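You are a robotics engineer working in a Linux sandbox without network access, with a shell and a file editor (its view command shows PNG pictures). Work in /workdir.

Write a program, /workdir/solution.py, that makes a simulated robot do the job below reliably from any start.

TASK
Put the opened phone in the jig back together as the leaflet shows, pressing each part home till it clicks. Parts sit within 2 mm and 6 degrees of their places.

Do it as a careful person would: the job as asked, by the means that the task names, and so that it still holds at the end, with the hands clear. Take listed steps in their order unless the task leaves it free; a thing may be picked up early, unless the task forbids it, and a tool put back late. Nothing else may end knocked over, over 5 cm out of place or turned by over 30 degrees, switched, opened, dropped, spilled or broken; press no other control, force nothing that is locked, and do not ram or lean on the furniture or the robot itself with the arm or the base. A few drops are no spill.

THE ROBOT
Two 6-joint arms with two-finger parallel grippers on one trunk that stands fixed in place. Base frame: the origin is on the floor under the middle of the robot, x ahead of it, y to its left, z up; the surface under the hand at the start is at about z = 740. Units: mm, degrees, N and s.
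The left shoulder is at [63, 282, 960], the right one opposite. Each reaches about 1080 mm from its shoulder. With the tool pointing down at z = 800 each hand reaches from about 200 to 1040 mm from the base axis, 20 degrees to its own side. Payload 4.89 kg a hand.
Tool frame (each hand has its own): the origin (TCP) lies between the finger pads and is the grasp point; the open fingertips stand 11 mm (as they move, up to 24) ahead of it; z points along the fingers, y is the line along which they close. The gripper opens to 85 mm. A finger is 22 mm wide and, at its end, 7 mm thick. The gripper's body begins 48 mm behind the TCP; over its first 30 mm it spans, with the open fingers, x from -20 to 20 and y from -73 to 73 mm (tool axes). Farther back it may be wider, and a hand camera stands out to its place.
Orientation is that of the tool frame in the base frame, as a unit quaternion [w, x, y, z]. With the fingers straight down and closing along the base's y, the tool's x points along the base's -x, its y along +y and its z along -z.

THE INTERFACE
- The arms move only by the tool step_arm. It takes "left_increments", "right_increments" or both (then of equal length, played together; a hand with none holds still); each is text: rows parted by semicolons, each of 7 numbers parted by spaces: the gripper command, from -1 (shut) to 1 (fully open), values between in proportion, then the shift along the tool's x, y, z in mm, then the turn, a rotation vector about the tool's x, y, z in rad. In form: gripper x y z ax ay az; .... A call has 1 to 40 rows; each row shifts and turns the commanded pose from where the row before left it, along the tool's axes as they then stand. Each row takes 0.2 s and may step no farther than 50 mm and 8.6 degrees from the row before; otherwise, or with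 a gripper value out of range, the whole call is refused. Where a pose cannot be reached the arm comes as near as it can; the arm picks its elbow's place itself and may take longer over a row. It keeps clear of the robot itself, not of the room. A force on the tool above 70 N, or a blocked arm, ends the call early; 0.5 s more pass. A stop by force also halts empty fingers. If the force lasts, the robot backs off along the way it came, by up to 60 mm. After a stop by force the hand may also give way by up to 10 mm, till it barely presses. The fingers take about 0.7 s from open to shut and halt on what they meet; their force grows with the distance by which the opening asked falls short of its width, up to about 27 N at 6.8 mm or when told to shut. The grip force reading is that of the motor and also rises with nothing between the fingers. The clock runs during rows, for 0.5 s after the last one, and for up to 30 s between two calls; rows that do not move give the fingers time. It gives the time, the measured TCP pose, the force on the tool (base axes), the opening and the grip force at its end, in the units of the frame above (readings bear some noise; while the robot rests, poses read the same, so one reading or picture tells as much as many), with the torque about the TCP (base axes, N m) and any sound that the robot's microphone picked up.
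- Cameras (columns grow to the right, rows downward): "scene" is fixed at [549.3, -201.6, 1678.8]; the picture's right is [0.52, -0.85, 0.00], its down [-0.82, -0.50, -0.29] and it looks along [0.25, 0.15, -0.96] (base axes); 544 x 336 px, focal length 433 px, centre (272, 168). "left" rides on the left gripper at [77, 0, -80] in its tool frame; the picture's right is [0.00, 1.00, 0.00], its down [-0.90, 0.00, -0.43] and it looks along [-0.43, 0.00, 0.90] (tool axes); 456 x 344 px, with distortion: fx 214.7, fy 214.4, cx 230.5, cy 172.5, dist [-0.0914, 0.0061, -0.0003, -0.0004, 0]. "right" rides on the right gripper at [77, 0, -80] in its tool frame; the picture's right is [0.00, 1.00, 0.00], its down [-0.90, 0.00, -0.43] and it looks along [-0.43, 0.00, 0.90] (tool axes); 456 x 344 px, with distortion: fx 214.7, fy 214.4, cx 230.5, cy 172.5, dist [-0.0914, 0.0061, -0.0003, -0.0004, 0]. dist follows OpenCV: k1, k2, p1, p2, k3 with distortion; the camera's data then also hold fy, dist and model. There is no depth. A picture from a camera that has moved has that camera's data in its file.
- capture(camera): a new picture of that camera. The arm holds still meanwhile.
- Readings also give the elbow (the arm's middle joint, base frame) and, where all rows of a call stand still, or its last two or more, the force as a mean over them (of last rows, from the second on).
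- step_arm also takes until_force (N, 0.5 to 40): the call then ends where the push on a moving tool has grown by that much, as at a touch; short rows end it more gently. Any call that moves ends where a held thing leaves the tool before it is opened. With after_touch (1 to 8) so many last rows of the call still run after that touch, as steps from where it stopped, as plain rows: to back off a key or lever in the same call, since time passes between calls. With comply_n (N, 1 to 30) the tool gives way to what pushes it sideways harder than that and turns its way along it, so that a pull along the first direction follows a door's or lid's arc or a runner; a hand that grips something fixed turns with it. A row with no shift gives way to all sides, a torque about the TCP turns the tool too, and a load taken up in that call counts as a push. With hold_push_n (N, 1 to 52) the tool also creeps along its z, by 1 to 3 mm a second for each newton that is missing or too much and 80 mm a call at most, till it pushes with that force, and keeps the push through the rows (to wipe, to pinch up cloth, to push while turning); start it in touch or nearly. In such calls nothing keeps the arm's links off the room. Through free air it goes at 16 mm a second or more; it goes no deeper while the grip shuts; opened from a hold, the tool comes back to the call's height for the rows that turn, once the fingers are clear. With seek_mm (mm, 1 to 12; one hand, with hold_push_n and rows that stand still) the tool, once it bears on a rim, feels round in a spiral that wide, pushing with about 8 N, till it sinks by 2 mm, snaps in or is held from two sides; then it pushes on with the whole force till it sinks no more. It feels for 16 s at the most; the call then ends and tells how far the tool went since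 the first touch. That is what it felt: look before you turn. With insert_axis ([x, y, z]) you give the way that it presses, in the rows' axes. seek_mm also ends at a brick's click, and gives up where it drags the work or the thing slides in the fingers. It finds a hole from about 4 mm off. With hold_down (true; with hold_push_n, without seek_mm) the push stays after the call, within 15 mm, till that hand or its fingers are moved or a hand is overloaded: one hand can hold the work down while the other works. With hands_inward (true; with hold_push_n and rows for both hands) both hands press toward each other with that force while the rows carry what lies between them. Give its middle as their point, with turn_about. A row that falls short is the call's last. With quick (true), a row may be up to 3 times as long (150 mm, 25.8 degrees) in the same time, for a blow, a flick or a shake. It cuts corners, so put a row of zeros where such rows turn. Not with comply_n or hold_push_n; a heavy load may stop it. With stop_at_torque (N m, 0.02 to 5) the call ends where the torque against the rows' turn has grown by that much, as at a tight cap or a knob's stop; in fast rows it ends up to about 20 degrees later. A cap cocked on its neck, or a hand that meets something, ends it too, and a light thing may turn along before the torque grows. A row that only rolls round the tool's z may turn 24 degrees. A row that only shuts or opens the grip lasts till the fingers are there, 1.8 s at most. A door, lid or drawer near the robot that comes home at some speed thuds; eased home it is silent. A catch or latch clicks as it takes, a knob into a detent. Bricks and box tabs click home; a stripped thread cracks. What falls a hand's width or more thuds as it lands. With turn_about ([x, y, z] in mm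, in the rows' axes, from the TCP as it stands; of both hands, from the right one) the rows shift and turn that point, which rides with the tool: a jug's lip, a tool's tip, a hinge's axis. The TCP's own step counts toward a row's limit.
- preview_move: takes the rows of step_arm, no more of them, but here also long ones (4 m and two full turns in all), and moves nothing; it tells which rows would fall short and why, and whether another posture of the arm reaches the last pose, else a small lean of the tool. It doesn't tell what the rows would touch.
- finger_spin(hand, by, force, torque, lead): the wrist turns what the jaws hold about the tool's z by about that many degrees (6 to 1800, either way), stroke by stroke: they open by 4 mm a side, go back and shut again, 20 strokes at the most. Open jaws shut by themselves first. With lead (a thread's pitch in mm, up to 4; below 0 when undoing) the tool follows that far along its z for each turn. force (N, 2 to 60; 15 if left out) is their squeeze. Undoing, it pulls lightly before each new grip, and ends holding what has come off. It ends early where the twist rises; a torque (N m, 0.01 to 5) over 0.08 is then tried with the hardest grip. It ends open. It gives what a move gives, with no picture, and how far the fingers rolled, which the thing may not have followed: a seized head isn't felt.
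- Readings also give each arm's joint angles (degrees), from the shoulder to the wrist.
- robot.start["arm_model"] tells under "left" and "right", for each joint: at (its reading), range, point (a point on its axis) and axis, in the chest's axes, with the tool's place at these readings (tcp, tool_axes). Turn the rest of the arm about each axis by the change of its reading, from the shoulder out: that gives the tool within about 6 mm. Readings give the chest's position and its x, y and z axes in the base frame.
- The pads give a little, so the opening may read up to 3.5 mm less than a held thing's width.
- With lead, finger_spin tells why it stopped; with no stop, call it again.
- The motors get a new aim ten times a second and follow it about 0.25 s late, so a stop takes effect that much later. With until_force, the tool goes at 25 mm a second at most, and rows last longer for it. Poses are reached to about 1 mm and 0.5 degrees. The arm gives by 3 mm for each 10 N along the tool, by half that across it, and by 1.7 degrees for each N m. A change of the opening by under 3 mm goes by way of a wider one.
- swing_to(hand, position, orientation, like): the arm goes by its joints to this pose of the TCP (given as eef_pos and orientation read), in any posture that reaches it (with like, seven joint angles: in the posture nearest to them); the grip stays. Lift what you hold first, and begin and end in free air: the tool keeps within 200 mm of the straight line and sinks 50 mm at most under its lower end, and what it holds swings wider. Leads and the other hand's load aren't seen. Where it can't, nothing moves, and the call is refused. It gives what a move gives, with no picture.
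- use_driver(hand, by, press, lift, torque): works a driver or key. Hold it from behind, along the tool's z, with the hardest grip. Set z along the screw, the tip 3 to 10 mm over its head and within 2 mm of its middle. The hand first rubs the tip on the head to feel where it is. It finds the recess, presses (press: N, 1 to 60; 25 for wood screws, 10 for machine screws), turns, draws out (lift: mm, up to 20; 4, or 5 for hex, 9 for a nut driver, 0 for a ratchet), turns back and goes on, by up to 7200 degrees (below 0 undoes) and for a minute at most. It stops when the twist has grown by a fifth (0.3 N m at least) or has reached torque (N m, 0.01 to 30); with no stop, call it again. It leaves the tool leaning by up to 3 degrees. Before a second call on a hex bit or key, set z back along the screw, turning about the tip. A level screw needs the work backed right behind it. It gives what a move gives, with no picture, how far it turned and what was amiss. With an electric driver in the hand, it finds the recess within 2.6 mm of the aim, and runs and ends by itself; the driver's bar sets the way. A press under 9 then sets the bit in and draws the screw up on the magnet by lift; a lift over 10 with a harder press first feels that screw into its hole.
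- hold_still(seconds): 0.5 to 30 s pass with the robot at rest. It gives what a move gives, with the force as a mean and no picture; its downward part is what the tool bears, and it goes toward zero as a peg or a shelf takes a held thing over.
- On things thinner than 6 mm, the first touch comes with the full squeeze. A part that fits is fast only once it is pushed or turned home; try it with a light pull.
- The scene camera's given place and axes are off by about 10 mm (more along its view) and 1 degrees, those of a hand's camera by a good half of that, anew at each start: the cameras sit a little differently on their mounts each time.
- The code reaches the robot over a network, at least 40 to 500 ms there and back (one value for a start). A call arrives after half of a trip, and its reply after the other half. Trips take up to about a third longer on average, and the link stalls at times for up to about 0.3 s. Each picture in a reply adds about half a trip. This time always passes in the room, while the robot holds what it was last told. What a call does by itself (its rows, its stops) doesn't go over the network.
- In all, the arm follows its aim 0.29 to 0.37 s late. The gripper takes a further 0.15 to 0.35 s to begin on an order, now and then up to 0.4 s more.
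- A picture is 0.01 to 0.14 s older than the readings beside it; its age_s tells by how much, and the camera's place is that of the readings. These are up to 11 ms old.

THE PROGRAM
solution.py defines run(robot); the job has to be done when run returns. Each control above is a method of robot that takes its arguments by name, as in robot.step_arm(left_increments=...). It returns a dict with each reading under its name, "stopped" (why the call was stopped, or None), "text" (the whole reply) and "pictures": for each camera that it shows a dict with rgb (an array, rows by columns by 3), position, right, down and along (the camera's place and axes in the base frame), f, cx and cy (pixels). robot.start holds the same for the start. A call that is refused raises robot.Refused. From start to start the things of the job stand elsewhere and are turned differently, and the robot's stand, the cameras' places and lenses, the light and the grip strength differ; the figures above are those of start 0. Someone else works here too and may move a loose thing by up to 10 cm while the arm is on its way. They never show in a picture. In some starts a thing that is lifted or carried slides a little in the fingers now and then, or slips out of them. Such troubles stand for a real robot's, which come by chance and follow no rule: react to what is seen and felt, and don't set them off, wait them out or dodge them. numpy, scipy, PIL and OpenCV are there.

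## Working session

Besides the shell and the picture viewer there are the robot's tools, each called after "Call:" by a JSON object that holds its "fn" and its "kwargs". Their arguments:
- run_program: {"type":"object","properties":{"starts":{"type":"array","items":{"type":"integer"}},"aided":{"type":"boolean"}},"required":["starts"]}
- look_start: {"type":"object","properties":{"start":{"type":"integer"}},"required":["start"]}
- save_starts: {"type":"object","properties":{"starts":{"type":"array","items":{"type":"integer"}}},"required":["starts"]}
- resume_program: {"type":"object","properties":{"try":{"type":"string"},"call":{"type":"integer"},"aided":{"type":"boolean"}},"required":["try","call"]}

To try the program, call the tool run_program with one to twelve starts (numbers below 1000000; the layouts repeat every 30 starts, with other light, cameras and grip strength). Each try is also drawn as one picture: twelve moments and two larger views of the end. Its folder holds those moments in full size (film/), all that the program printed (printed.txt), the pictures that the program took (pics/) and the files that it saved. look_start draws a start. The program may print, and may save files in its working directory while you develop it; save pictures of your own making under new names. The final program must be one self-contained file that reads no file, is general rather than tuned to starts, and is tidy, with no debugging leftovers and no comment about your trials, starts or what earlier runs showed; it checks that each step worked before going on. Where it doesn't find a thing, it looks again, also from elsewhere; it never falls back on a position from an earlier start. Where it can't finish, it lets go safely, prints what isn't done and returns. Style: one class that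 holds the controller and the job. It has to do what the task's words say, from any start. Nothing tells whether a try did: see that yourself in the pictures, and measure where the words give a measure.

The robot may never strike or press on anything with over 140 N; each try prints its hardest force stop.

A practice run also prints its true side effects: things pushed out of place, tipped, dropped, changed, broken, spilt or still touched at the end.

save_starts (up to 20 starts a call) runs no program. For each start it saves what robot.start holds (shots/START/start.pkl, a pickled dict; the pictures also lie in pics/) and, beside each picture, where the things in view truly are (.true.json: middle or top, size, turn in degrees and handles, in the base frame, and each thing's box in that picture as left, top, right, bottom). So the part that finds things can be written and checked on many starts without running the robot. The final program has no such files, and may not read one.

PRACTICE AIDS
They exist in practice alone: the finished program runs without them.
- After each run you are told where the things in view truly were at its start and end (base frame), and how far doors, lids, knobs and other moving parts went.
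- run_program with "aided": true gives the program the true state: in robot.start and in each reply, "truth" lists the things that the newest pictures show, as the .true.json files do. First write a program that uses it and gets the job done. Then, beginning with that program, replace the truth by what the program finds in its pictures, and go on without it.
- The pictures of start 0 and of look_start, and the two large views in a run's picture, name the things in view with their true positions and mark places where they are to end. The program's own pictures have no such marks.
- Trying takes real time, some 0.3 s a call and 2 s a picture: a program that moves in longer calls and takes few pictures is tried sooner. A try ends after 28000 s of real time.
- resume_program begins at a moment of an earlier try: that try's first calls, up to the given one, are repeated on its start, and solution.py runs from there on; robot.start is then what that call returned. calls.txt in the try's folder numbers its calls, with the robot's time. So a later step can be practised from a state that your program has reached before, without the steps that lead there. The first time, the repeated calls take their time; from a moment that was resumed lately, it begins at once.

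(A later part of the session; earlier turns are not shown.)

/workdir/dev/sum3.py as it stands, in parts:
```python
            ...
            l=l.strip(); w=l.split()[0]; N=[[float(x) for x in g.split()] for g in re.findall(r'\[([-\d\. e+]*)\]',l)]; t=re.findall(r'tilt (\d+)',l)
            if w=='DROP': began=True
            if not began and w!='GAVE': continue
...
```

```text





















































































































































































































































































































































































































































































































































































































































































































































































































































































































































































































































































































































































































































































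end

start 7: the program ran to its end; ended at 2191 s after 1054 calls; force stops 0; side effects: none; picture: runs/028_start7/film.png
truly, at the start (base frame, mm): earpiece middle [625.0, 100.0, 755.0], turned -43.0 degrees; small camera middle [659.0, 142.0, 755.0], turned -43.0 degrees; green port board middle [946.0, -189.0, 755.0], turned -45.0 degrees; blue main board middle [511.0, 74.0, 754.0], turned 47.0 degrees; large shield can middle [539.0, 2.0, 753.0], turned -43.0 degrees; small shield can middle [580.0, 49.0, 753.0], turned -43.0 degrees; large camera middle [622.0, 187.0, 755.0], turned -43.0 degrees; sim card middle [1005.0, -133.0, 753.0], turned -45.0 degrees; grey camera cover middle [573.0, 143.0, 752.0], turned -43.0 degrees; black loudspeaker middle [904.0, -147.0, 753.0], turned -45.0 degrees; orange-tipped battery middle [867.0, -227.0, 756.0], turned 135.0 degrees; teal back cover middle [864.0, 14.0, 758.0], turned -50.0 degrees; blue parts rest middle [570.0, 99.0, 746.0], turned -43.0 degrees; open handset middle [742.0, -50.0, 754.0], turned -45.0 degrees; blue parts rest middle [926.0, -167.0, 746.0], turned -45.0 degrees; charger board middle [967.0, -313.0, 757.0], turned -45.0 degrees
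truly, at the end (base frame, mm): small camera middle [712.0, 6.0, 755.0], turned 45.0 degrees; green port board middle [778.0, -96.0, 755.0], turned -45.0 degrees; blue main board middle [739.0, -45.0, 754.0], turned -45.0 degrees; large shield can middle [556.0, 17.0, 746.0], turned -51.0 degrees; small shield can middle [698.0, -30.0, 755.0], turned -44.0 degrees; large camera middle [622.0, 187.0, 755.0], turned -43.0 degrees; sim card middle [1005.0, -133.0, 753.0], turned -45.0 degrees; grey camera cover middle [573.0, 143.0, 752.0], turned -43.0 degrees; black loudspeaker middle [904.0, -147.0, 753.0], turned -45.0 degrees; orange-tipped battery middle [867.0, -227.0, 756.0], turned 135.0 degrees; teal back cover middle [864.0, 14.0, 758.0], turned -50.0 degrees; blue parts rest middle [864.0, 14.0, 749.0], turned -50.0 degrees; open handset middle [743.0, -49.0, 754.0], turned -45.0 degrees; phone leaflet middle [1049.0, 122.0, 873.0], turned -48.0 degrees; blue parts rest middle [570.0, 99.0, 746.0], turned -43.0 degrees; blue parts rest middle [926.0, -167.0, 746.0], turned -45.0 degrees



































































































































































































































































































































































































































































































































































































































































































































































































































































































































































































































































































































































































































































































































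




























































































































































































































































































































































































































































































































































































































































































































































































































































































































































































































































































































































































































































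end

start 8: the program ran to its end; ended at 1427 s after 900 calls; force stops 0; side effects: none; picture: runs/028_start8/film.png
truly, at the start (base frame, mm): earpiece middle [623.0, 74.0, 755.0], turned -70.0 degrees; small camera middle [673.0, 96.0, 755.0], turned -70.0 degrees; green port board middle [918.0, -191.0, 755.0], turned -55.0 degrees; blue main board middle [510.0, 103.0, 754.0], turned 20.0 degrees; large shield can middle [502.0, 26.0, 753.0], turned -70.0 degrees; small shield can middle [560.0, 49.0, 753.0], turned -70.0 degrees; large camera middle [660.0, 154.0, 755.0], turned -70.0 degrees; sim card middle [986.0, -145.0, 753.0], turned -55.0 degrees; grey camera cover middle [596.0, 137.0, 752.0], turned -70.0 degrees; black loudspeaker middle [883.0, -141.0, 753.0], turned -55.0 degrees; orange-tipped battery middle [832.0, -213.0, 756.0], turned 125.0 degrees; teal back cover middle [811.0, 37.0, 758.0], turned -37.0 degrees; phone leaflet middle [907.0, 231.0, 873.0], turned -48.0 degrees; blue parts rest middle [574.0, 99.0, 746.0], turned -70.0 degrees; open handset middle [742.0, -50.0, 754.0], turned -45.0 degrees; blue parts rest middle [811.0, 37.0, 749.0], turned -37.0 degrees
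truly, at the end (base frame, mm): earpiece middle [699.0, -7.0, 755.0], turned -45.0 degrees; green port board middle [777.0, -96.0, 755.0], turned -46.0 degrees; blue main board middle [738.0, -46.0, 754.0], turned -46.0 degrees; large shield can middle [737.0, -22.0, 755.0], turned -46.0 degrees; small shield can middle [698.0, -31.0, 755.0], turned -45.0 degrees; large camera middle [710.0, -18.0, 756.0], turned -135.0 degrees; sim card middle [715.0, -44.0, 755.0], turned -46.0 degrees; grey camera cover middle [705.0, -13.0, 757.0], turned -45.0 degrees; black loudspeaker middle [783.0, -91.0, 757.0], turned -45.0 degrees; orange-tipped battery middle [751.0, -69.0, 756.0], turned -45.0 degrees; teal back cover middle [799.0, 21.0, 757.0], turned -42.0 degrees






















































































































































































































































































































































































































































































































































































































































































































































































































































































































































































































































































































































































































































































































































































































































































































































































































































































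









































































































































































































































































































































































































































































































































































































































































































































































































































































































end

start 9: the program ran to its end; ended at 1685 s after 880 calls; force stops 0; side effects: none; picture: runs/028_start9/film.png
truly, at the start (base frame, mm): earpiece middle [667.0, 116.0, 755.0], turned -63.0 degrees; green port board middle [901.0, -227.0, 755.0], turned -33.0 degrees; blue main board middle [551.0, 131.0, 754.0], turned 27.0 degrees; large shield can middle [553.0, 53.0, 753.0], turned -63.0 degrees; small shield can middle [607.0, 84.0, 753.0], turned -63.0 degrees; large camera middle [694.0, 200.0, 755.0], turned -63.0 degrees; sim card middle [947.0, -159.0, 753.0], turned -33.0 degrees; grey camera cover middle [632.0, 175.0, 752.0], turned -63.0 degrees; black loudspeaker middle [851.0, -194.0, 753.0], turned -33.0 degrees; orange-tipped battery middle [831.0, -280.0, 756.0], turned 147.0 degrees; teal back cover middle [831.0, 28.0, 758.0], turned -45.0 degrees; open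 handset middle [742.0, -50.0, 754.0], turned -45.0 degrees; blue parts rest middle [615.0, 135.0, 746.0], turned -63.0 degrees; blue parts rest middle [877.0, -209.0, 746.0], turned -33.0 degrees; blue parts rest middle [831.0, 28.0, 749.0], turned -45.0 degrees
truly, at the end (base frame, mm): green port board middle [778.0, -96.0, 755.0], turned -44.0 degrees; blue main board middle [739.0, -45.0, 754.0], turned -44.0 degrees; large shield can middle [737.0, -22.0, 755.0], turned -44.0 degrees; small shield can middle [698.0, -31.0, 755.0], turned -44.0 degrees; sim card middle [716.0, -44.0, 755.0], turned -45.0 degrees; grey camera cover middle [706.0, -13.0, 757.0], turned -45.0 degrees; black loudspeaker middle [783.0, -90.0, 757.0], turned -45.0 degrees; orange-tipped battery middle [751.0, -69.0, 756.0], turned -44.0 degrees; teal back cover middle [812.0, 8.0, 754.0], turned -45.0 degrees













































































































































































































































































































































































































































































































































































































































































































































































































































































































































































































































































































































































































































































































































































































































































































































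


















































































































































































































































































































































































































































































































































































































































































































































































































































































































































































































































end

start 10: the program ran to its end; ended at 2318 s after 1406 calls; force stops 0; side effects: none; picture: runs/028_start10/film.png
truly, at the start (base frame, mm): earpiece middle [675.0, 93.0, 755.0], turned -34.0 degrees; green port board middle [867.0, -219.0, 755.0], turned -57.0 degrees; blue main board middle [566.0, 50.0, 754.0], turned 56.0 degrees; large shield can middle [605.0, -17.0, 753.0], turned -34.0 degrees; small shield can middle [638.0, 35.0, 753.0], turned -34.0 degrees; large camera middle [658.0, 179.0, 755.0], turned -34.0 degrees; sim card middle [937.0, -176.0, 753.0], turned -57.0 degrees; grey camera cover middle [616.0, 127.0, 752.0], turned -34.0 degrees; black loudspeaker middle [834.0, -168.0, 753.0], turned -57.0 degrees; orange-tipped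 battery middle [780.0, -238.0, 756.0], turned 123.0 degrees; teal back cover middle [834.0, 42.0, 758.0], turned -45.0 degrees; blue parts rest middle [620.0, 84.0, 746.0], turned -34.0 degrees; blue parts rest middle [852.0, -192.0, 746.0], turned -57.0 degrees; open handset middle [742.0, -50.0, 754.0], turned -45.0 degrees; charger board middle [967.0, -313.0, 757.0], turned -45.0 degrees; phone leaflet middle [940.0, 179.0, 873.0], turned -49.0 degrees
truly, at the end (base frame, mm): earpiece middle [699.0, -7.0, 755.0], turned -45.0 degrees; green port board middle [777.0, -96.0, 755.0], turned -44.0 degrees; blue main board middle [739.0, -46.0, 754.0], turned -45.0 degrees; large shield can middle [738.0, -23.0, 755.0], turned -45.0 degrees; small shield can middle [646.0, 32.0, 750.0], turned -32.0 degrees; large camera middle [711.0, -18.0, 756.0], turned 46.0 degrees; sim card middle [716.0, -45.0, 755.0], turned -44.0 degrees; grey camera cover middle [727.0, -35.0, 758.0], turned 136.0 degrees; black loudspeaker middle [783.0, -91.0, 757.0], turned -46.0 degrees; orange-tipped battery middle [751.0, -70.0, 756.0], turned -45.0 degrees; teal back cover middle [742.0, -51.0, 760.0], turned -44.0 degrees










































































































































































































































































































































































































































































































































































































































































































































































































































































































































































































































































































































































































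





















































































































































































































































































































































































































































































































































































































































































































































































































































































































































































































































































































































































































































































































































































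end

start 11: the program ran to its end; ended at 1518 s after 950 calls; force stops 0; side effects: none; picture: runs/028_start11/film.png
truly, at the start (base frame, mm): earpiece middle [623.0, 22.0, 755.0], turned -38.0 degrees; green port board middle [902.0, -229.0, 755.0], turned -56.0 degrees; blue main board middle [512.0, -14.0, 754.0], turned 52.0 degrees; large shield can middle [547.0, -84.0, 753.0], turned -38.0 degrees; small shield can middle [583.0, -33.0, 753.0], turned -38.0 degrees; large camera middle [612.0, 108.0, 755.0], turned -38.0 degrees; sim card middle [972.0, -186.0, 753.0], turned -56.0 degrees; grey camera cover middle [567.0, 60.0, 752.0], turned -38.0 degrees; black loudspeaker middle [869.0, -180.0, 753.0], turned -56.0 degrees; orange-tipped battery middle [817.0, -250.0, 756.0], turned 124.0 degrees; teal back cover middle [789.0, 52.0, 758.0], turned -46.0 degrees; blue parts rest middle [569.0, 16.0, 746.0], turned -38.0 degrees; open handset middle [742.0, -49.0, 754.0], turned -45.0 degrees; blue parts rest middle [887.0, -203.0, 746.0], turned -56.0 degrees; blue parts rest middle [789.0, 52.0, 749.0], turned -46.0 degrees; phone leaflet middle [911.0, 218.0, 873.0], turned -49.0 degrees
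truly, at the end (base frame, mm): green port board middle [777.0, -95.0, 755.0], turned -44.0 degrees; blue main board middle [738.0, -45.0, 754.0], turned -45.0 degrees; large shield can middle [737.0, -22.0, 755.0], turned -45.0 degrees; small shield can middle [698.0, -30.0, 755.0], turned -45.0 degrees; large camera middle [710.0, -17.0, 756.0], turned 45.0 degrees; grey camera cover middle [706.0, -12.0, 757.0], turned -45.0 degrees; black loudspeaker middle [783.0, -90.0, 757.0], turned -45.0 degrees; orange-tipped battery middle [751.0, -69.0, 756.0], turned -45.0 degrees; teal back cover middle [742.0, -49.0, 758.0], turned -45.0 degrees
















































































































































































































































































































































































































































































































































































































































































































































































































































































































































































































































































































































































































































































































































































































































































































































































































































































































































































































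















































































































































































































































































































































































































































































































































































































































































































































































end

start 12: the program ran to its end; ended at 2102 s after 1172 calls; force stops 0; side effects: none; picture: runs/028_start12/film.png
truly, at the start (base frame, mm): earpiece middle [608.0, 86.0, 755.0], turned -25.0 degrees; green port board middle [924.0, -213.0, 755.0], turned -50.0 degrees; blue main board middle [507.0, 27.0, 754.0], turned 65.0 degrees; large shield can middle [556.0, -33.0, 753.0], turned -25.0 degrees; small shield can middle [581.0, 24.0, 753.0], turned -25.0 degrees; large camera middle [578.0, 169.0, 755.0], turned -25.0 degrees; sim card middle [988.0, -161.0, 753.0], turned -50.0 degrees; grey camera cover middle [545.0, 112.0, 752.0], turned -25.0 degrees; black loudspeaker middle [886.0, -167.0, 753.0], turned -50.0 degrees; orange-tipped battery middle [842.0, -243.0, 756.0], turned 130.0 degrees; teal back cover middle [804.0, 93.0, 758.0], turned -44.0 degrees; blue parts rest middle [804.0, 93.0, 749.0], turned -44.0 degrees; phone leaflet middle [980.0, 157.0, 873.0], turned -45.0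 degrees; open handset middle [742.0, -49.0, 754.0], turned -45.0 degrees; blue parts rest middle [556.0, 69.0, 746.0], turned -25.0 degrees
truly, at the end (base frame, mm): earpiece middle [700.0, -6.0, 755.0], turned -45.0 degrees; green port board middle [896.0, -182.0, 746.0], turned 145.0 degrees; blue main board middle [739.0, -46.0, 754.0], turned -45.0 degrees; large shield can middle [738.0, -22.0, 755.0], turned -45.0 degrees; small shield can middle [698.0, -30.0, 755.0], turned -44.0 degrees; large camera middle [711.0, -18.0, 756.0], turned 45.0 degrees; sim card middle [716.0, -44.0, 755.0], turned -45.0 degrees; grey camera cover middle [706.0, -13.0, 757.0], turned -45.0 degrees; black loudspeaker middle [783.0, -90.0, 757.0], turned -44.0 degrees; orange-tipped battery middle [751.0, -69.0, 756.0], turned -45.0 degrees; teal back cover middle [743.0, -49.0, 758.0], turned -45.0 degrees









































































































































































































































































































































































































































































































































































































































































































































































































































































































































































































































































































































































































































































































































































































































































































































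






















































































































































































































































































































































































































































































































































































































































































































































































































































































































































































































































end

start 13: the program ran to its end; ended at 3619 s after 1917 calls; force stops 0; side effects: none; picture: runs/028_start13/film.png
truly, at the start (base frame, mm): green port board middle [899.0, -208.0, 755.0], turned -29.0 degrees; blue main board middle [549.0, 88.0, 754.0], turned 39.0 degrees; large shield can middle [567.0, 13.0, 753.0], turned -51.0 degrees; small shield can middle [614.0, 54.0, 753.0], turned -51.0 degrees; large camera middle [675.0, 185.0, 755.0], turned -51.0 degrees; sim card middle [941.0, -138.0, 753.0], turned -29.0 degrees; grey camera cover middle [620.0, 148.0, 752.0], turned -51.0 degrees; black loudspeaker middle [847.0, -179.0, 753.0], turned -29.0 degrees; orange-tipped battery middle [832.0, -266.0, 756.0], turned 151.0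 degrees; teal back cover middle [816.0, 31.0, 758.0], turned -41.0 degrees; blue parts rest middle [611.0, 105.0, 746.0], turned -51.0 degrees; open handset middle [742.0, -50.0, 754.0], turned -45.0 degrees
truly, at the end (base frame, mm): green port board middle [777.0, -96.0, 755.0], turned -44.0 degrees; blue main board middle [738.0, -46.0, 754.0], turned -45.0 degrees; large shield can middle [737.0, -22.0, 755.0], turned -43.0 degrees; small shield can middle [625.0, 44.0, 746.0], turned 85.0 degrees; large camera middle [710.0, -18.0, 756.0], turned -134.0 degrees; sim card middle [715.0, -44.0, 755.0], turned -45.0 degrees; grey camera cover middle [705.0, -13.0, 757.0], turned -45.0 degrees; black loudspeaker middle [783.0, -91.0, 757.0], turned -43.0 degrees; orange-tipped battery middle [751.0, -69.0, 756.0], turned -45.0 degrees; teal back cover middle [772.0, -20.0, 754.0], turned -45.0 degrees


































































































































































































































































































































































































































































































































































































































































































































































































































































































































































































































































































































































































































































































































































































































































































































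





























































































































































































































































































































































































































































































































































































































































































































































































































































































































































































































































end

start 14: the program ran to its end; ended at 2411 s after 1394 calls; force stops 0; side effects: none; picture: runs/028_start14/film.png
truly, at the start (base frame, mm): earpiece middle [617.0, 60.0, 755.0], turned -33.0 degrees; small camera middle [643.0, 107.0, 755.0], turned -33.0 degrees; green port board middle [885.0, -213.0, 755.0], turned -52.0 degrees; blue main board middle [509.0, 15.0, 754.0], turned 57.0 degrees; large shield can middle [549.0, -51.0, 753.0], turned -33.0 degrees; small shield can middle [581.0, 2.0, 753.0], turned -33.0 degrees; large camera middle [599.0, 146.0, 755.0], turned -33.0 degrees; sim card middle [951.0, -164.0, 753.0], turned -52.0 degrees; grey camera cover middle [558.0, 93.0, 752.0], turned -33.0 degrees; black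 loudspeaker middle [849.0, -166.0, 753.0], turned -52.0 degrees; orange-tipped battery middle [802.0, -240.0, 756.0], turned 128.0 degrees; teal back cover middle [829.0, 20.0, 758.0], turned -38.0 degrees; blue parts rest middle [563.0, 50.0, 746.0], turned -33.0 degrees; blue parts rest middle [869.0, -188.0, 746.0], turned -52.0 degrees; open handset middle [742.0, -50.0, 754.0], turned -45.0 degrees; charger board middle [967.0, -313.0, 757.0], turned -45.0 degrees
truly, at the end (base frame, mm): green port board middle [819.0, -138.0, 742.0], turned -43.0 degrees; blue main board middle [739.0, -46.0, 754.0], turned -45.0 degrees; large shield can middle [738.0, -22.0, 755.0], turned -45.0 degrees; small shield can middle [698.0, -31.0, 755.0], turned -46.0 degrees; large camera middle [711.0, -18.0, 756.0], turned 46.0 degrees; sim card middle [716.0, -45.0, 755.0], turned -45.0 degrees; grey camera cover middle [706.0, -13.0, 757.0], turned -45.0 degrees; black loudspeaker middle [784.0, -91.0, 757.0], turned -45.0 degrees; orange-tipped battery middle [752.0, -69.0, 756.0], turned -45.0 degrees; teal back cover middle [810.0, 5.0, 756.0], turned -43.0 degrees

























































































































































































































































































































































































































































































































































































































































































































































































































































































































































































































































































































































































































































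






































































































































































































































































































































































































































































































































































































































































































































































































































































































































































































































































































































































































































































































































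end

start 15: the program ran to its end; ended at 1674 s after 941 calls; force stops 0; side effects: none; picture: runs/028_start15/film.png
truly, at the start (base frame, mm): earpiece middle [617.0, 71.0, 755.0], turned -26.0 degrees; green port board middle [887.0, -239.0, 755.0], turned -41.0 degrees; blue main board middle [515.0, 14.0, 754.0], turned 64.0 degrees; large shield can middle [563.0, -47.0, 753.0], turned -26.0 degrees; small shield can middle [589.0, 9.0, 753.0], turned -26.0 degrees; large camera middle [588.0, 154.0, 755.0], turned -26.0 degrees; sim card middle [942.0, -179.0, 753.0], turned -41.0 degrees; grey camera cover middle [554.0, 98.0, 752.0], turned -26.0 degrees; black loudspeaker middle [841.0, -200.0, 753.0], turned -41.0 degrees; orange-tipped battery middle [810.0, -283.0, 756.0], turned 139.0 degrees; teal back cover middle [835.0, 0.0, 758.0], turned -46.0 degrees; open handset middle [742.0, -50.0, 754.0], turned -45.0 degrees; blue parts rest middle [564.0, 55.0, 746.0], turned -26.0 degrees; blue parts rest middle [865.0, -218.0, 746.0], turned -41.0 degrees; phone leaflet middle [970.0, 176.0, 873.0], turned -43.0 degrees; blue parts rest middle [835.0, 0.0, 749.0], turned -46.0 degrees
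truly, at the end (base frame, mm): earpiece middle [700.0, -6.0, 755.0], turned -45.0 degrees; green port board middle [778.0, -96.0, 755.0], turned -46.0 degrees; blue main board middle [739.0, -45.0, 754.0], turned -45.0 degrees; large shield can middle [738.0, -22.0, 755.0], turned -44.0 degrees; small shield can middle [698.0, -30.0, 755.0], turned -45.0 degrees; large camera middle [711.0, -18.0, 756.0], turned 46.0 degrees; sim card middle [716.0, -44.0, 755.0], turned -45.0 degrees; grey camera cover middle [706.0, -13.0, 757.0], turned -45.0 degrees; black loudspeaker middle [784.0, -90.0, 757.0], turned -45.0 degrees; orange-tipped battery middle [752.0, -69.0, 756.0], turned -45.0 degrees; teal back cover middle [743.0, -49.0, 758.0], turned -45.0 degrees























































































































































































































































































































































































































































































































































































































































































































































































































































































































































































































































































































































































































































































































































































































































































































































































































































































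








































































































































































































































































































































































































































































































































































































































































































































































































































































































end
```

```bash
cd /workdir; sed -i "s/if w=='DROP': began=True/if w=='DROP' or 'FAIL' in b or 'GAVE' in b or 'examined' in b: began=True/" dev/sum3.py; python3 dev/sum3.py 028 | grep -v "^  [0-9]* * ok$" | sed 's/edee\/e*\/e*/~/g; s/\.e\.e\.e/,/g' | cut -c1-260
```

```text
/workdir/runs/028_start7 tion.py", line 1116, in send
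    r=super().send(*a,**k)
  File "solution.py", line 552, in send
    self.reply = self.listen(self.robot.step_arm(**increments, **options))
                             ~~~~~~~~~~~~~~~~~~~^^^^^^^^^^^^^^^^^^^^^^^^^
           ~~~~~~~~~~~~^^
Refused: row 1 steps farther than a row can; nothing moved
end
small camera
  10 
  11 
  12 
  13 
  14 
  15 
  4  
  5  
  6  
  7  
  8  
  9  
earpiece
  10 
  11 
  12 
  13 
  14 
  15 
  4  
  5  mGSTOPPED(-144,-12,54 t0 z-13)cEG>i*Pi ok
  6  
  7  
  8  
  9  
port board
  10 mG(197,-30,-5 t34 z-8)cEBx(t33 z-8)EBx(197,-30,-6 t33 z-8)ESTIR(t0 z-8)EG>i*Pi ok
  11 mG(226,-11,177 t163 z-10)ceDGturnedc(t0 z-13)ESTOPPEDGx(-4,-125,-38 t0 z-13)EG>i*Si ok
  12 mG(206,9,-165 t174 z-10)ceDBx(206,9,-166 t174 z-10)eceDGx(206,10,-165 t174 z-10)eceDSTIR(t171 z-10)eceDGSTOPPEDx(201,12,-172 t172 z-10)(t174 z-10)eceDGx(201,15,-171 t174 z-10)eceDSTIReceDGSTOPPEDxecedGxec~STIR FAIL home
  13 mG(61,-8,-0 t20 z0)cEiSi*Pi ok
  14 mG(112,-17,4 t0 z-13)cEGxEBxESTIREGx(112,-17,4 t0 z-6)EBx(112,-18,3 t0 z-13)ESTIREGxEBxESTIR FAIL home
  15 mG(206,-33,-11 t0 z-8)cEBxEG>i*Pi ok
  4  mG(192,27,-8 t65 z-8)ceDGx(192,26,-8 t67 z-8)eceDGx(194,26,-10 t50 z-8)ecESTIR(t0 z-8)EBx(192,27,-10 t0 z-8)EBxESTIREBxEBxESTIR FAIL home
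  5  mG(121,-9,-7 t0 z-13)cEG>i*Pi ok
  6  mG(142,-18,-2 t0 z2)cEG(58,-8,0 t1 z9)c(t0 z1)E*Gx(58,-8,1 t2 z5)i ok
  7  mG(95,5,-0 t0 z-13)cEBxEBxESTIREG>i*Pi ok
  8  mG(57,-8,-3 t0 z1)cEi*Pi ok
  9  mG(202,-15,1 t0 z-8)cEG>i*Pi ok
coin motor
  10 
  11 
  12 
  13 
  14 
  15 
  4  
  5  
  6  
  7  
  8  
  9  
main board
  10 mG(-82,-21,47 t9 z-8)cEG>i*Pi ok
  11 mG(-181,-133,94 t0 z0)cEG>i*Pi ok
  12 mG(-101,-44,54 t5 z-16)cEG>i*Pi ok
  13 mG(-102,-17,38 t8 z-13)cEG>i*Pi ok
  14 mG(-101,-58,66 t5 z-16)cEG>i*Pi ok
  15 mG(-28,-13,14 t0 z4)cEG>i*Pi ok
  4  mG(-156,-20,41 t17 z-14)cEG>i*Pi ok
  5  mG(-33,-14,16 t0 z4)cEG>i*Pi ok
  6  mG(-139,-22,67 t7 z-16)cEBxEG>i*Pi ok
  7  mG(-188,-38,83 t14 z-8)cEG>i*Pi ok
  8  mG(-101,-17,28 t10 z-13)cEG>i*Pi ok
  9  mG(-28,-2,8 t0 z4)cEG>i*Pi ok
small can
  10 .(t50 z-8)e.e.e/,/,eDx(-128,-13,11 t50 z-8).Ex.ESTIR.(t40 z-8)EBx(-126,-14,11 t40 z-8)ExESTIR(t41 z-8)Ex(-128,-13,-5 t41 z-8)ExESTIR(t40 z-8)Ex(-126,-11,13 t40 z-8) FAIL home
  11 
  12 
  13 .(t180 z-8)e.e.e/,/,eDBx(-149,-17,130 t180 z-8)eceDGxeceDSTIReceDGxeceDpopSTOPPEDGxec~STIRec~STIRec~STIRec~STIRec~STIR FAIL home
  14 .(t90 z-8)e.e.e/,/,edSTIR.(t180 z-8)e/,/,eDGturnedc(t0 z-13)EG>i*Pi ok
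  15 
  4  
  5  
  6  .(t180 z-13)e.e.e/,/,edSTIR.e/,/,edSTIR.e/,/,edSTIR.e/,/,edSTIR.e/,/,edSTIR.e/,/,edSTIR.e/,/,edSTIR.e/,/,edSTIR.e/,/,edSTIR.e/,/,edSTIR FAIL home
  7  
  8  
  9  
large can
  10 
  11 .(t0 z-2)emG>i*Pi ok
  12 
  13 
  14 
  15 
  4  
  5  
  6  .(t6 z-2)emGx(-163,-104,-1 t66 z-8)ec~STIRec~STIR(t65 z-8)ec~STIRec~STIRec~STIRec~STIRec~STIRec~STIRec~STIR FAIL home
  7  .(t180 z-8)e.e.e/,/,eDBx(-179,-85,-6 t180 z-8)ec~STIReceDGxeceDGxec~STIRec~
  8  
  9  
large camera
  10 
  11 mGSTOPPED(-170,14,24 t0 z-8)cEG>i*Pi ok
  12 
  13 
  14 
  15 
  4  
  5  
  6  
  8  
  9  
sim card
  10 
  11 
  12 
  13 
  14 
  15 
  4  
  5  
  6  
  8  
  9  
camera cover
  10 mG(-49,-4,3 t0 z3)cEiSiSiSi*Spopi OFFPPPPPPPPPPPPPP FAIL again
  11 mG(-124,-25,-3 t17 z-10)cEG>i*Pi ok
  12 mG(-154,-13,12 t9 z-13)cEG>i*Pi ok
  13 mG(-102,6,-10 t14 z-14)cEG>i*Pi ok
  14 mG(-195,-25,10 t0 z-8)cEG>i*Pi ok
  15 mG(-97,-3,0 t26 z-14)cEGx(-95,-2,0 t29 z-14)EGx(-94,-1,0 t30 z-7)(t24 z-14)ESTIR(t23 z-14)EG>i*Pi ok
  4  mG(-117,22,-4 t0 z-13)c~STIRecEG>i*Pi ok
  5  m(t0 z-3)EG(-185,-25,11 t9 z-8)cEG>i*Pi ok
  6  mG(-73,3,-6 t19 z-4)cEG>i*Pi ok
  8  mG(-90,1,27 t21 z-15)cEG>i*Pi ok
  9  mG(-114,27,-6 t0 z-13)cEG>i*Pi ok
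loudspeaker
  10 m(t0 z-8)EG>i*Pi ok
  11 mG(158,-1,-8 t0 z-8)cEG>i*Pi ok
  12 mG(141,16,-2 t0 z-13)cEG>i*Pi ok
  13 mG(52,-0,9 t6 z1)cEiSiSiSi*Si ok
  14 mG(83,0,0 t16 z-4)cEG>i*Pi ok
  15 mG(124,-4,-166 t180 z-13)ceDGturnedceDGturnedc(t0 z-13)EG>i*Pi ok
  4  mBx(175,55,-37 t0 z-2)EG(126,30,-23 t0 z-13)cEG>i*Pi ok
  5  mG(154,3,-4 t27 z-8)cEGSTOPPEDx(161,3,-3 t0 z-2)EG>i*Pi ok
  6  mG(102,-4,-173 t180 z-13)ceDSTOPPEDGturnedceDGturnedc(t0 z-13)EG>i*Pi ok
  8  mG(102,4,-8 t0 z-13)cEBxEBxESTIREG>i*Pi ok
  9  mG(99,-5,1 t0 z-13)cEG>i*Pi ok
battery
  10 
  11 mG(32,-13,10 t2 z4)cEG>i*Pi ok
  12 mG(139,-39,108 t8 z-13)cEG>i*Pi ok
  13 mG(115,-48,-80 t0 z-13)cEGxEG>popi*Pi okPPP*P
  14 
  15 mG(38,-18,-24 t3 z4)cEG>i*Pi ok
  4  
  5  mG(104,-45,87 t17 z-13)cEGSTOPPED(49,-20,29 t4 z4)cEG>i*Pi ok
  6  
  8  
  9  mG(96,-45,-55 t20 z-13)cEG>i*Pi ok
back cover
  10 mG(-1,10,-1 t3 z2)cEG>iPPPSiPP*Ppopi ok*Ppop*PpopPPPPPP*PpopPPPPPPPPPP FAIL again
  11 mG(-4,13,0 t4 z1)cEG>i*Pi ok
  12 mG(-17,57,3 t16 z-13)cEG>i*Pi ok
  13 //m(t7 z-4)EG(1,42,-0 t20 z-13)cEBxEBxESTIR(t19 z-12)EBx(0,42,-0 t19 z-12)EBxESTIREBx(0,42,-0 t19 z-13)EBxESTIR FAIL home
  14 mG(8,84,2 t21 z-13)cEBxEBxESTIREBxEBxESTIREBxEBxESTIR FAIL home
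  15 mG(25,79,-2 t9 z-3)cEG>i*Pi ok
  4  mG(-9,104,2 t20 z-13)cEG>i*Pi ok
  5  mG(-0,30,2 t10 z-3)cEG>i*Pi ok
  6  //m(t9 z-5)EG(5,42,-5 t19 z-13)cEGx(6,41,-3 t20 z-13)EBxESTIR(t19 z-12)EGx(5,42,-1 t21 z-13)EBxESTIR(t19 z-12)EBx(5,42,-1 t19 z-12)EBx(4,43,-1 t21 z-13)ESTIR FAIL home
  8  mG(-10,88,3 t23 z-13)cEBxEBxESTIREBxEBxESTIREGx(-9,89,3 t23 z-13)ESTOPPEDGx(-10,85,3 t22 z-13)ESTIR FAIL home
  9  mG(7,87,-1 t21 z-13)cEBxEBxESTIREBxEBxESTIREBx(8,89,0 t21 z-13)EBxESTIR FAIL home
14 of 150
```

```bash
cd /workdir && ls && ls src dev tmp | head -120 && wc -l src/*.py
```

```text
dev
pics
runs
shots
solution.py
src
start0
tmp
dev:
avg.py
ba.py
blk.sh
build.sh
cases.py
cfg.py
chg.py
chk.py
crop.py
d_job_v1.py
e1.py
e10.py
e2.py
e3.py
e4.py
e5.py
e6.py
e7.py
e8.py
e9.py
ed.py
ei.py
ev.py
hooks.py
lay.py
lib.py
models.py
off.py
parts0.py
phys.py
rep.py
seats.py
seek.py
show.py
sum.py
sum2.py
sum3.py
t1.py
t10.py
t11.py
t12.py
t13.py
t14.py
t15.py
t16.py
t17.py
t2.py
t3.py
t4.py
t5.py
t6.py
t7.py
t8.py
t9.py
v.py
vis.py
vl.py
x1.py
x10.py
x2.py
x3.py
x4.py
x5.py
x6.py
x7.py
x8.py
x9.py
xbase.py

src:
a_geo.py
b_draw.py
c_vis.py
d_job.py

tmp:
a.png
avg.npy
b.png
cal0.pkl
cases.pkl
fuse0.pkl
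leaflet.png
loc0.pkl
loc1.pkl
peaks.pkl
pose0.pkl
ref2.pkl
scenes0.png
scenes1.png
scenes2.png
seek.pkl
seek.txt
seek2.pkl
solution_026.py
src_020
src_022
src_023
src_026
t.py
   82 src/a_geo.py
   65 src/b_draw.py
  276 src/c_vis.py
  671 src/d_job.py
 1094 total
```

```bash
cd /workdir && cat src/a_geo.py src/b_draw.py
```

```text
"""Puts the opened phone in the jig back together, in the order of its leaflet.

Units are mm, degrees and N. Poses are 4 x 4 matrices. A thing's frame lies in its top face,
z up; in the assembled phone all frames are parallel, x toward the port end. A hand's frame is
its tool frame turned so that z points up the fingers and x away from the hand's camera.
"""
from itertools import product
from types import SimpleNamespace as Record

import cv2
import numpy as np
from scipy.fft import fft2, ifft2, irfft2, next_fast_len, rfft2
from scipy.ndimage import gaussian_filter1d
from scipy.optimize import least_squares
from scipy.spatial.transform import Rotation

inv, norm = np.linalg.inv, np.linalg.norm


# ---------------------------------------------------------------- geometry

def frame(position=(0, 0, 0), axes=np.eye(3)):
    pose = np.eye(4)
    pose[:3, :3], pose[:3, 3] = axes, position
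    return pose


def at(x=0, y=0, z=0, yaw=0, lean=0):
    """A pose turned about z, then leant so that its -z swings toward its +x."""
    return frame((x, y, z), Rotation.from_euler("ZY", (yaw, -lean), degrees=True).as_matrix())


def nudge(vector):
    """The pose of a shift and a rotation vector."""
    return frame(vector[:3], Rotation.from_rotvec(vector[3:6]).as_matrix())


def difference(a, b):
    """The shift and rotation vector, in a's axes, that lead from a to b."""
    step = inv(a) @ b
    return np.r_[step[:3, 3], Rotation.from_matrix(step[:3, :3]).as_rotvec()]


def carry(pose, points):
    return np.asarray(points, float) @ pose[:3, :3].T + pose[:3, 3]


def yaw_of(pose):
    return np.degrees(np.arctan2(-pose[0, 1], pose[1, 1]))


def slope_of(pose):
    """The sine of a pose's tilt."""
    return norm(pose[:2, 2])


def wrap(angle, period=360):
    return (angle + period / 2) % period - period / 2


def crossing(starts, ends):
    """The point nearest to lines, each given by two of its points."""
    rays = [(b - a) / norm(b - a) for a, b in zip(starts, ends)]
    across = [np.eye(3) - np.outer(ray, ray) for ray in rays]
    return np.linalg.solve(sum(across), sum(m @ a for m, a in zip(across, starts)))


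def box(x0, x1, y0, y1, radii=(0, 0, 0, 0)):
    """Counter-clockwise outline of a rectangle; the radii run from the (x1, y1) corner on."""
    points = []
    corners = ((x1, y1, 1, 1), (x0, y1, -1, 1), (x0, y0, -1, -1), (x1, y0, 1, -1))
    for quarter, ((x, y, sx, sy), r) in enumerate(zip(corners, radii)):
        for a in np.radians(np.linspace(0, 90, 7 if r else 1) + 90 * quarter):
            points.append((x + r * (np.cos(a) - sx), y + r * (np.sin(a) - sy)))
    return np.array(points)


def disc(x, y, r):
    a = np.linspace(0, 2 * np.pi, 24, endpoint=False)
    return np.c_[x + r * np.cos(a), y + r * np.sin(a)]


# ---------------------------------------------------------------- what the things look like

# A drawing lists patches, later ones on top: outline, height, colour (None for an opening) and
# the height of the wall under its edge (None where the edge is not one to measure).
TRAY, MAT, JIG = (88, 130, 162), (112, 145, 122), (98, 102, 110)
BLACK, DARK, STEEL, GOLD = (30, 32, 33), (44, 47, 47), (150, 160, 157), (188, 165, 105)
BOARD, PLATE, ORANGE = (50, 78, 102), (150, 150, 162), (172, 95, 45)

HANDSET = [(box(*clamp), 0, ORANGE, 3) for clamp in (
    (-58, -37.8, 33, 42), (37.8, 58, 33, 42), (-58, -37.8, -42, -33), (37.8, 58, -42, -33),
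    (-77.9, -69, -20, 20), (69, 77.9, -20, 20))] + [
    (box(-70.5, 70.5, -34.5, 34.5, (9, 9, 9, 9)), 2.8, BLACK, None),
    (box(-53, 46.2, -29, 29), 0, PLATE, None),
    (box(-39, -18.2, -7.05, 11.5), 0, (115, 92, 52), 0),
    (box(2.55, 6.55, -23.3, 4.6), 0, (78, 82, 78), 0),
    (box(28.55, 32.55, -23.3, 4.6), 0, (78, 82, 78), 0)]


def can(x, y):
    holes = [(disc(i * x / 2, j * y / 2, 0.55), 0, DARK, 0) for i in (-1, 1) for j in (-1, 1)]
    return [(box(-x, x, -y, y), 0, STEEL, 2.4)] + holes


DRAWINGS = {
    "small camera": [(box(-4, 4, -4, 4), 0, (35, 37, 39), 3.5),
                     (disc(0, 0, 1.7), 0.4, (60, 63, 80), 0)],
    "earpiece": [(box(-3, 3, -7, 7), 0, STEEL, 3), (box(-1.5, 1.5, -5, 5), 0, BLACK, 0)],
    "port board": [(box(-7, 7, -19, 19), 0, (64, 98, 56), 1.1),
                   (disc(0, -10, 3.5), 0.2, (160, 135, 65), 0),
                   (box(2, 7, 5.5, 12.5), 2.2, STEEL, None)],
    "coin motor": [(disc(0, 0, 5), 0, (135, 115, 62), 3), (disc(0, 0, 2.5), 0.2, BLACK, 0)],
    "main board": [
        (np.array([(47.5, 28), (-47.5, 28), (-47.5, -28), (-3.3, -28), (-3.3, 17.6),
                   (47.5, 17.6)]), 0, BOARD, 1.1),
        (box(-26.4, -8.2, 8.8, 23), 1.3, (170, 178, 178), 1.3),
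        (box(-25.3, -9.3, 9.9, 21.9), 1.3, DARK, 0),
        (box(-44.1, -34.9, -21.8, -14.6), 1.3, (170, 178, 178), 1.3),
        (box(-43, -36, -20.7, -15.7), 1.3, DARK, 0),
        (box(-29.5, -4.3, -24.5, -6.3), 1.4, STEEL, 1.4),
        (box(-28.4, -5.4, -23.4, -7.4), 1.2, DARK, 0),
        (box(-42.4, -36.4, -2, 2), 0.1, GOLD, 0),
        (box(38.8, 44.4, 20, 25.6), 0.9, DARK, 1)] + [
        (box(x - 1.3, x + 1.3, y - 0.7, y + 0.7), 0.5, GOLD, 0)
        for x in (-22.2, -17.7, -13.2) for y in (-17.4, -13.4)],
    "small can": can(6.5, 5.5),
    "large can": can(11, 9),
    "sim card": [(np.array([(11, 7.5), (-11, 7.5), (-11, -7.5), (7.5, -7.5), (11, -4)]),
                  0, (162, 60, 54), 1),
                 (box(-9, 9, 2.05, 5.25), 0.2, (205, 203, 197), 0)],
    "large camera": [(box(-5.5, 5.5, -5.5, 5.5), 0, STEEL, 3.6),
                     (disc(0, 0, 4.1), 0.2, DARK, 0), (disc(0, 0, 2.2), 0.4, (58, 61, 88), 0)],
    "camera cover": [(box(-15, 15, -30.7, 30.7, (0, 6, 6, 0)), 0, (100, 105, 107), 2),
                     (box(0.3, 13.3, -6.5, 6.5), 0, None, -1)] + [
        (box(-11, 9, y - 0.8, y + 0.8), 0.1, GOLD, 0) for y in (-23.2, -18.2, 22.8)],
    "loudspeaker": [(box(-9, 9, -30.7, 30.7, (6, 0, 0, 6)), 0, DARK, 2),
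                    (box(-5.5, 5.5, -22, -5), 0.2, STEEL, 0),
                    (box(-4.9, -2.2, 12, 18), 0.2, (170, 118, 52), 0)],
    "battery": [(box(-26, 26, -22, 22), 0, (165, 170, 162), 5),
                (box(-26, -19, -22, 22), 0, ORANGE, 5)],
    "back cover": [(box(-70, 70, -34, 34, (9, 9, 9, 9)), 0, (50, 113, 120), 4),
                   (disc(-45, 0, 6.8), 0.4, STEEL, 0), (disc(-45, 0, 5.2), 0.6, DARK, 0)] + [
        (box(x - 0.5, x + 0.5, -20, -7), 0.2, (25, 58, 62), None) for x in (52.6, 54.9, 57.1, 59.4)],
}
```

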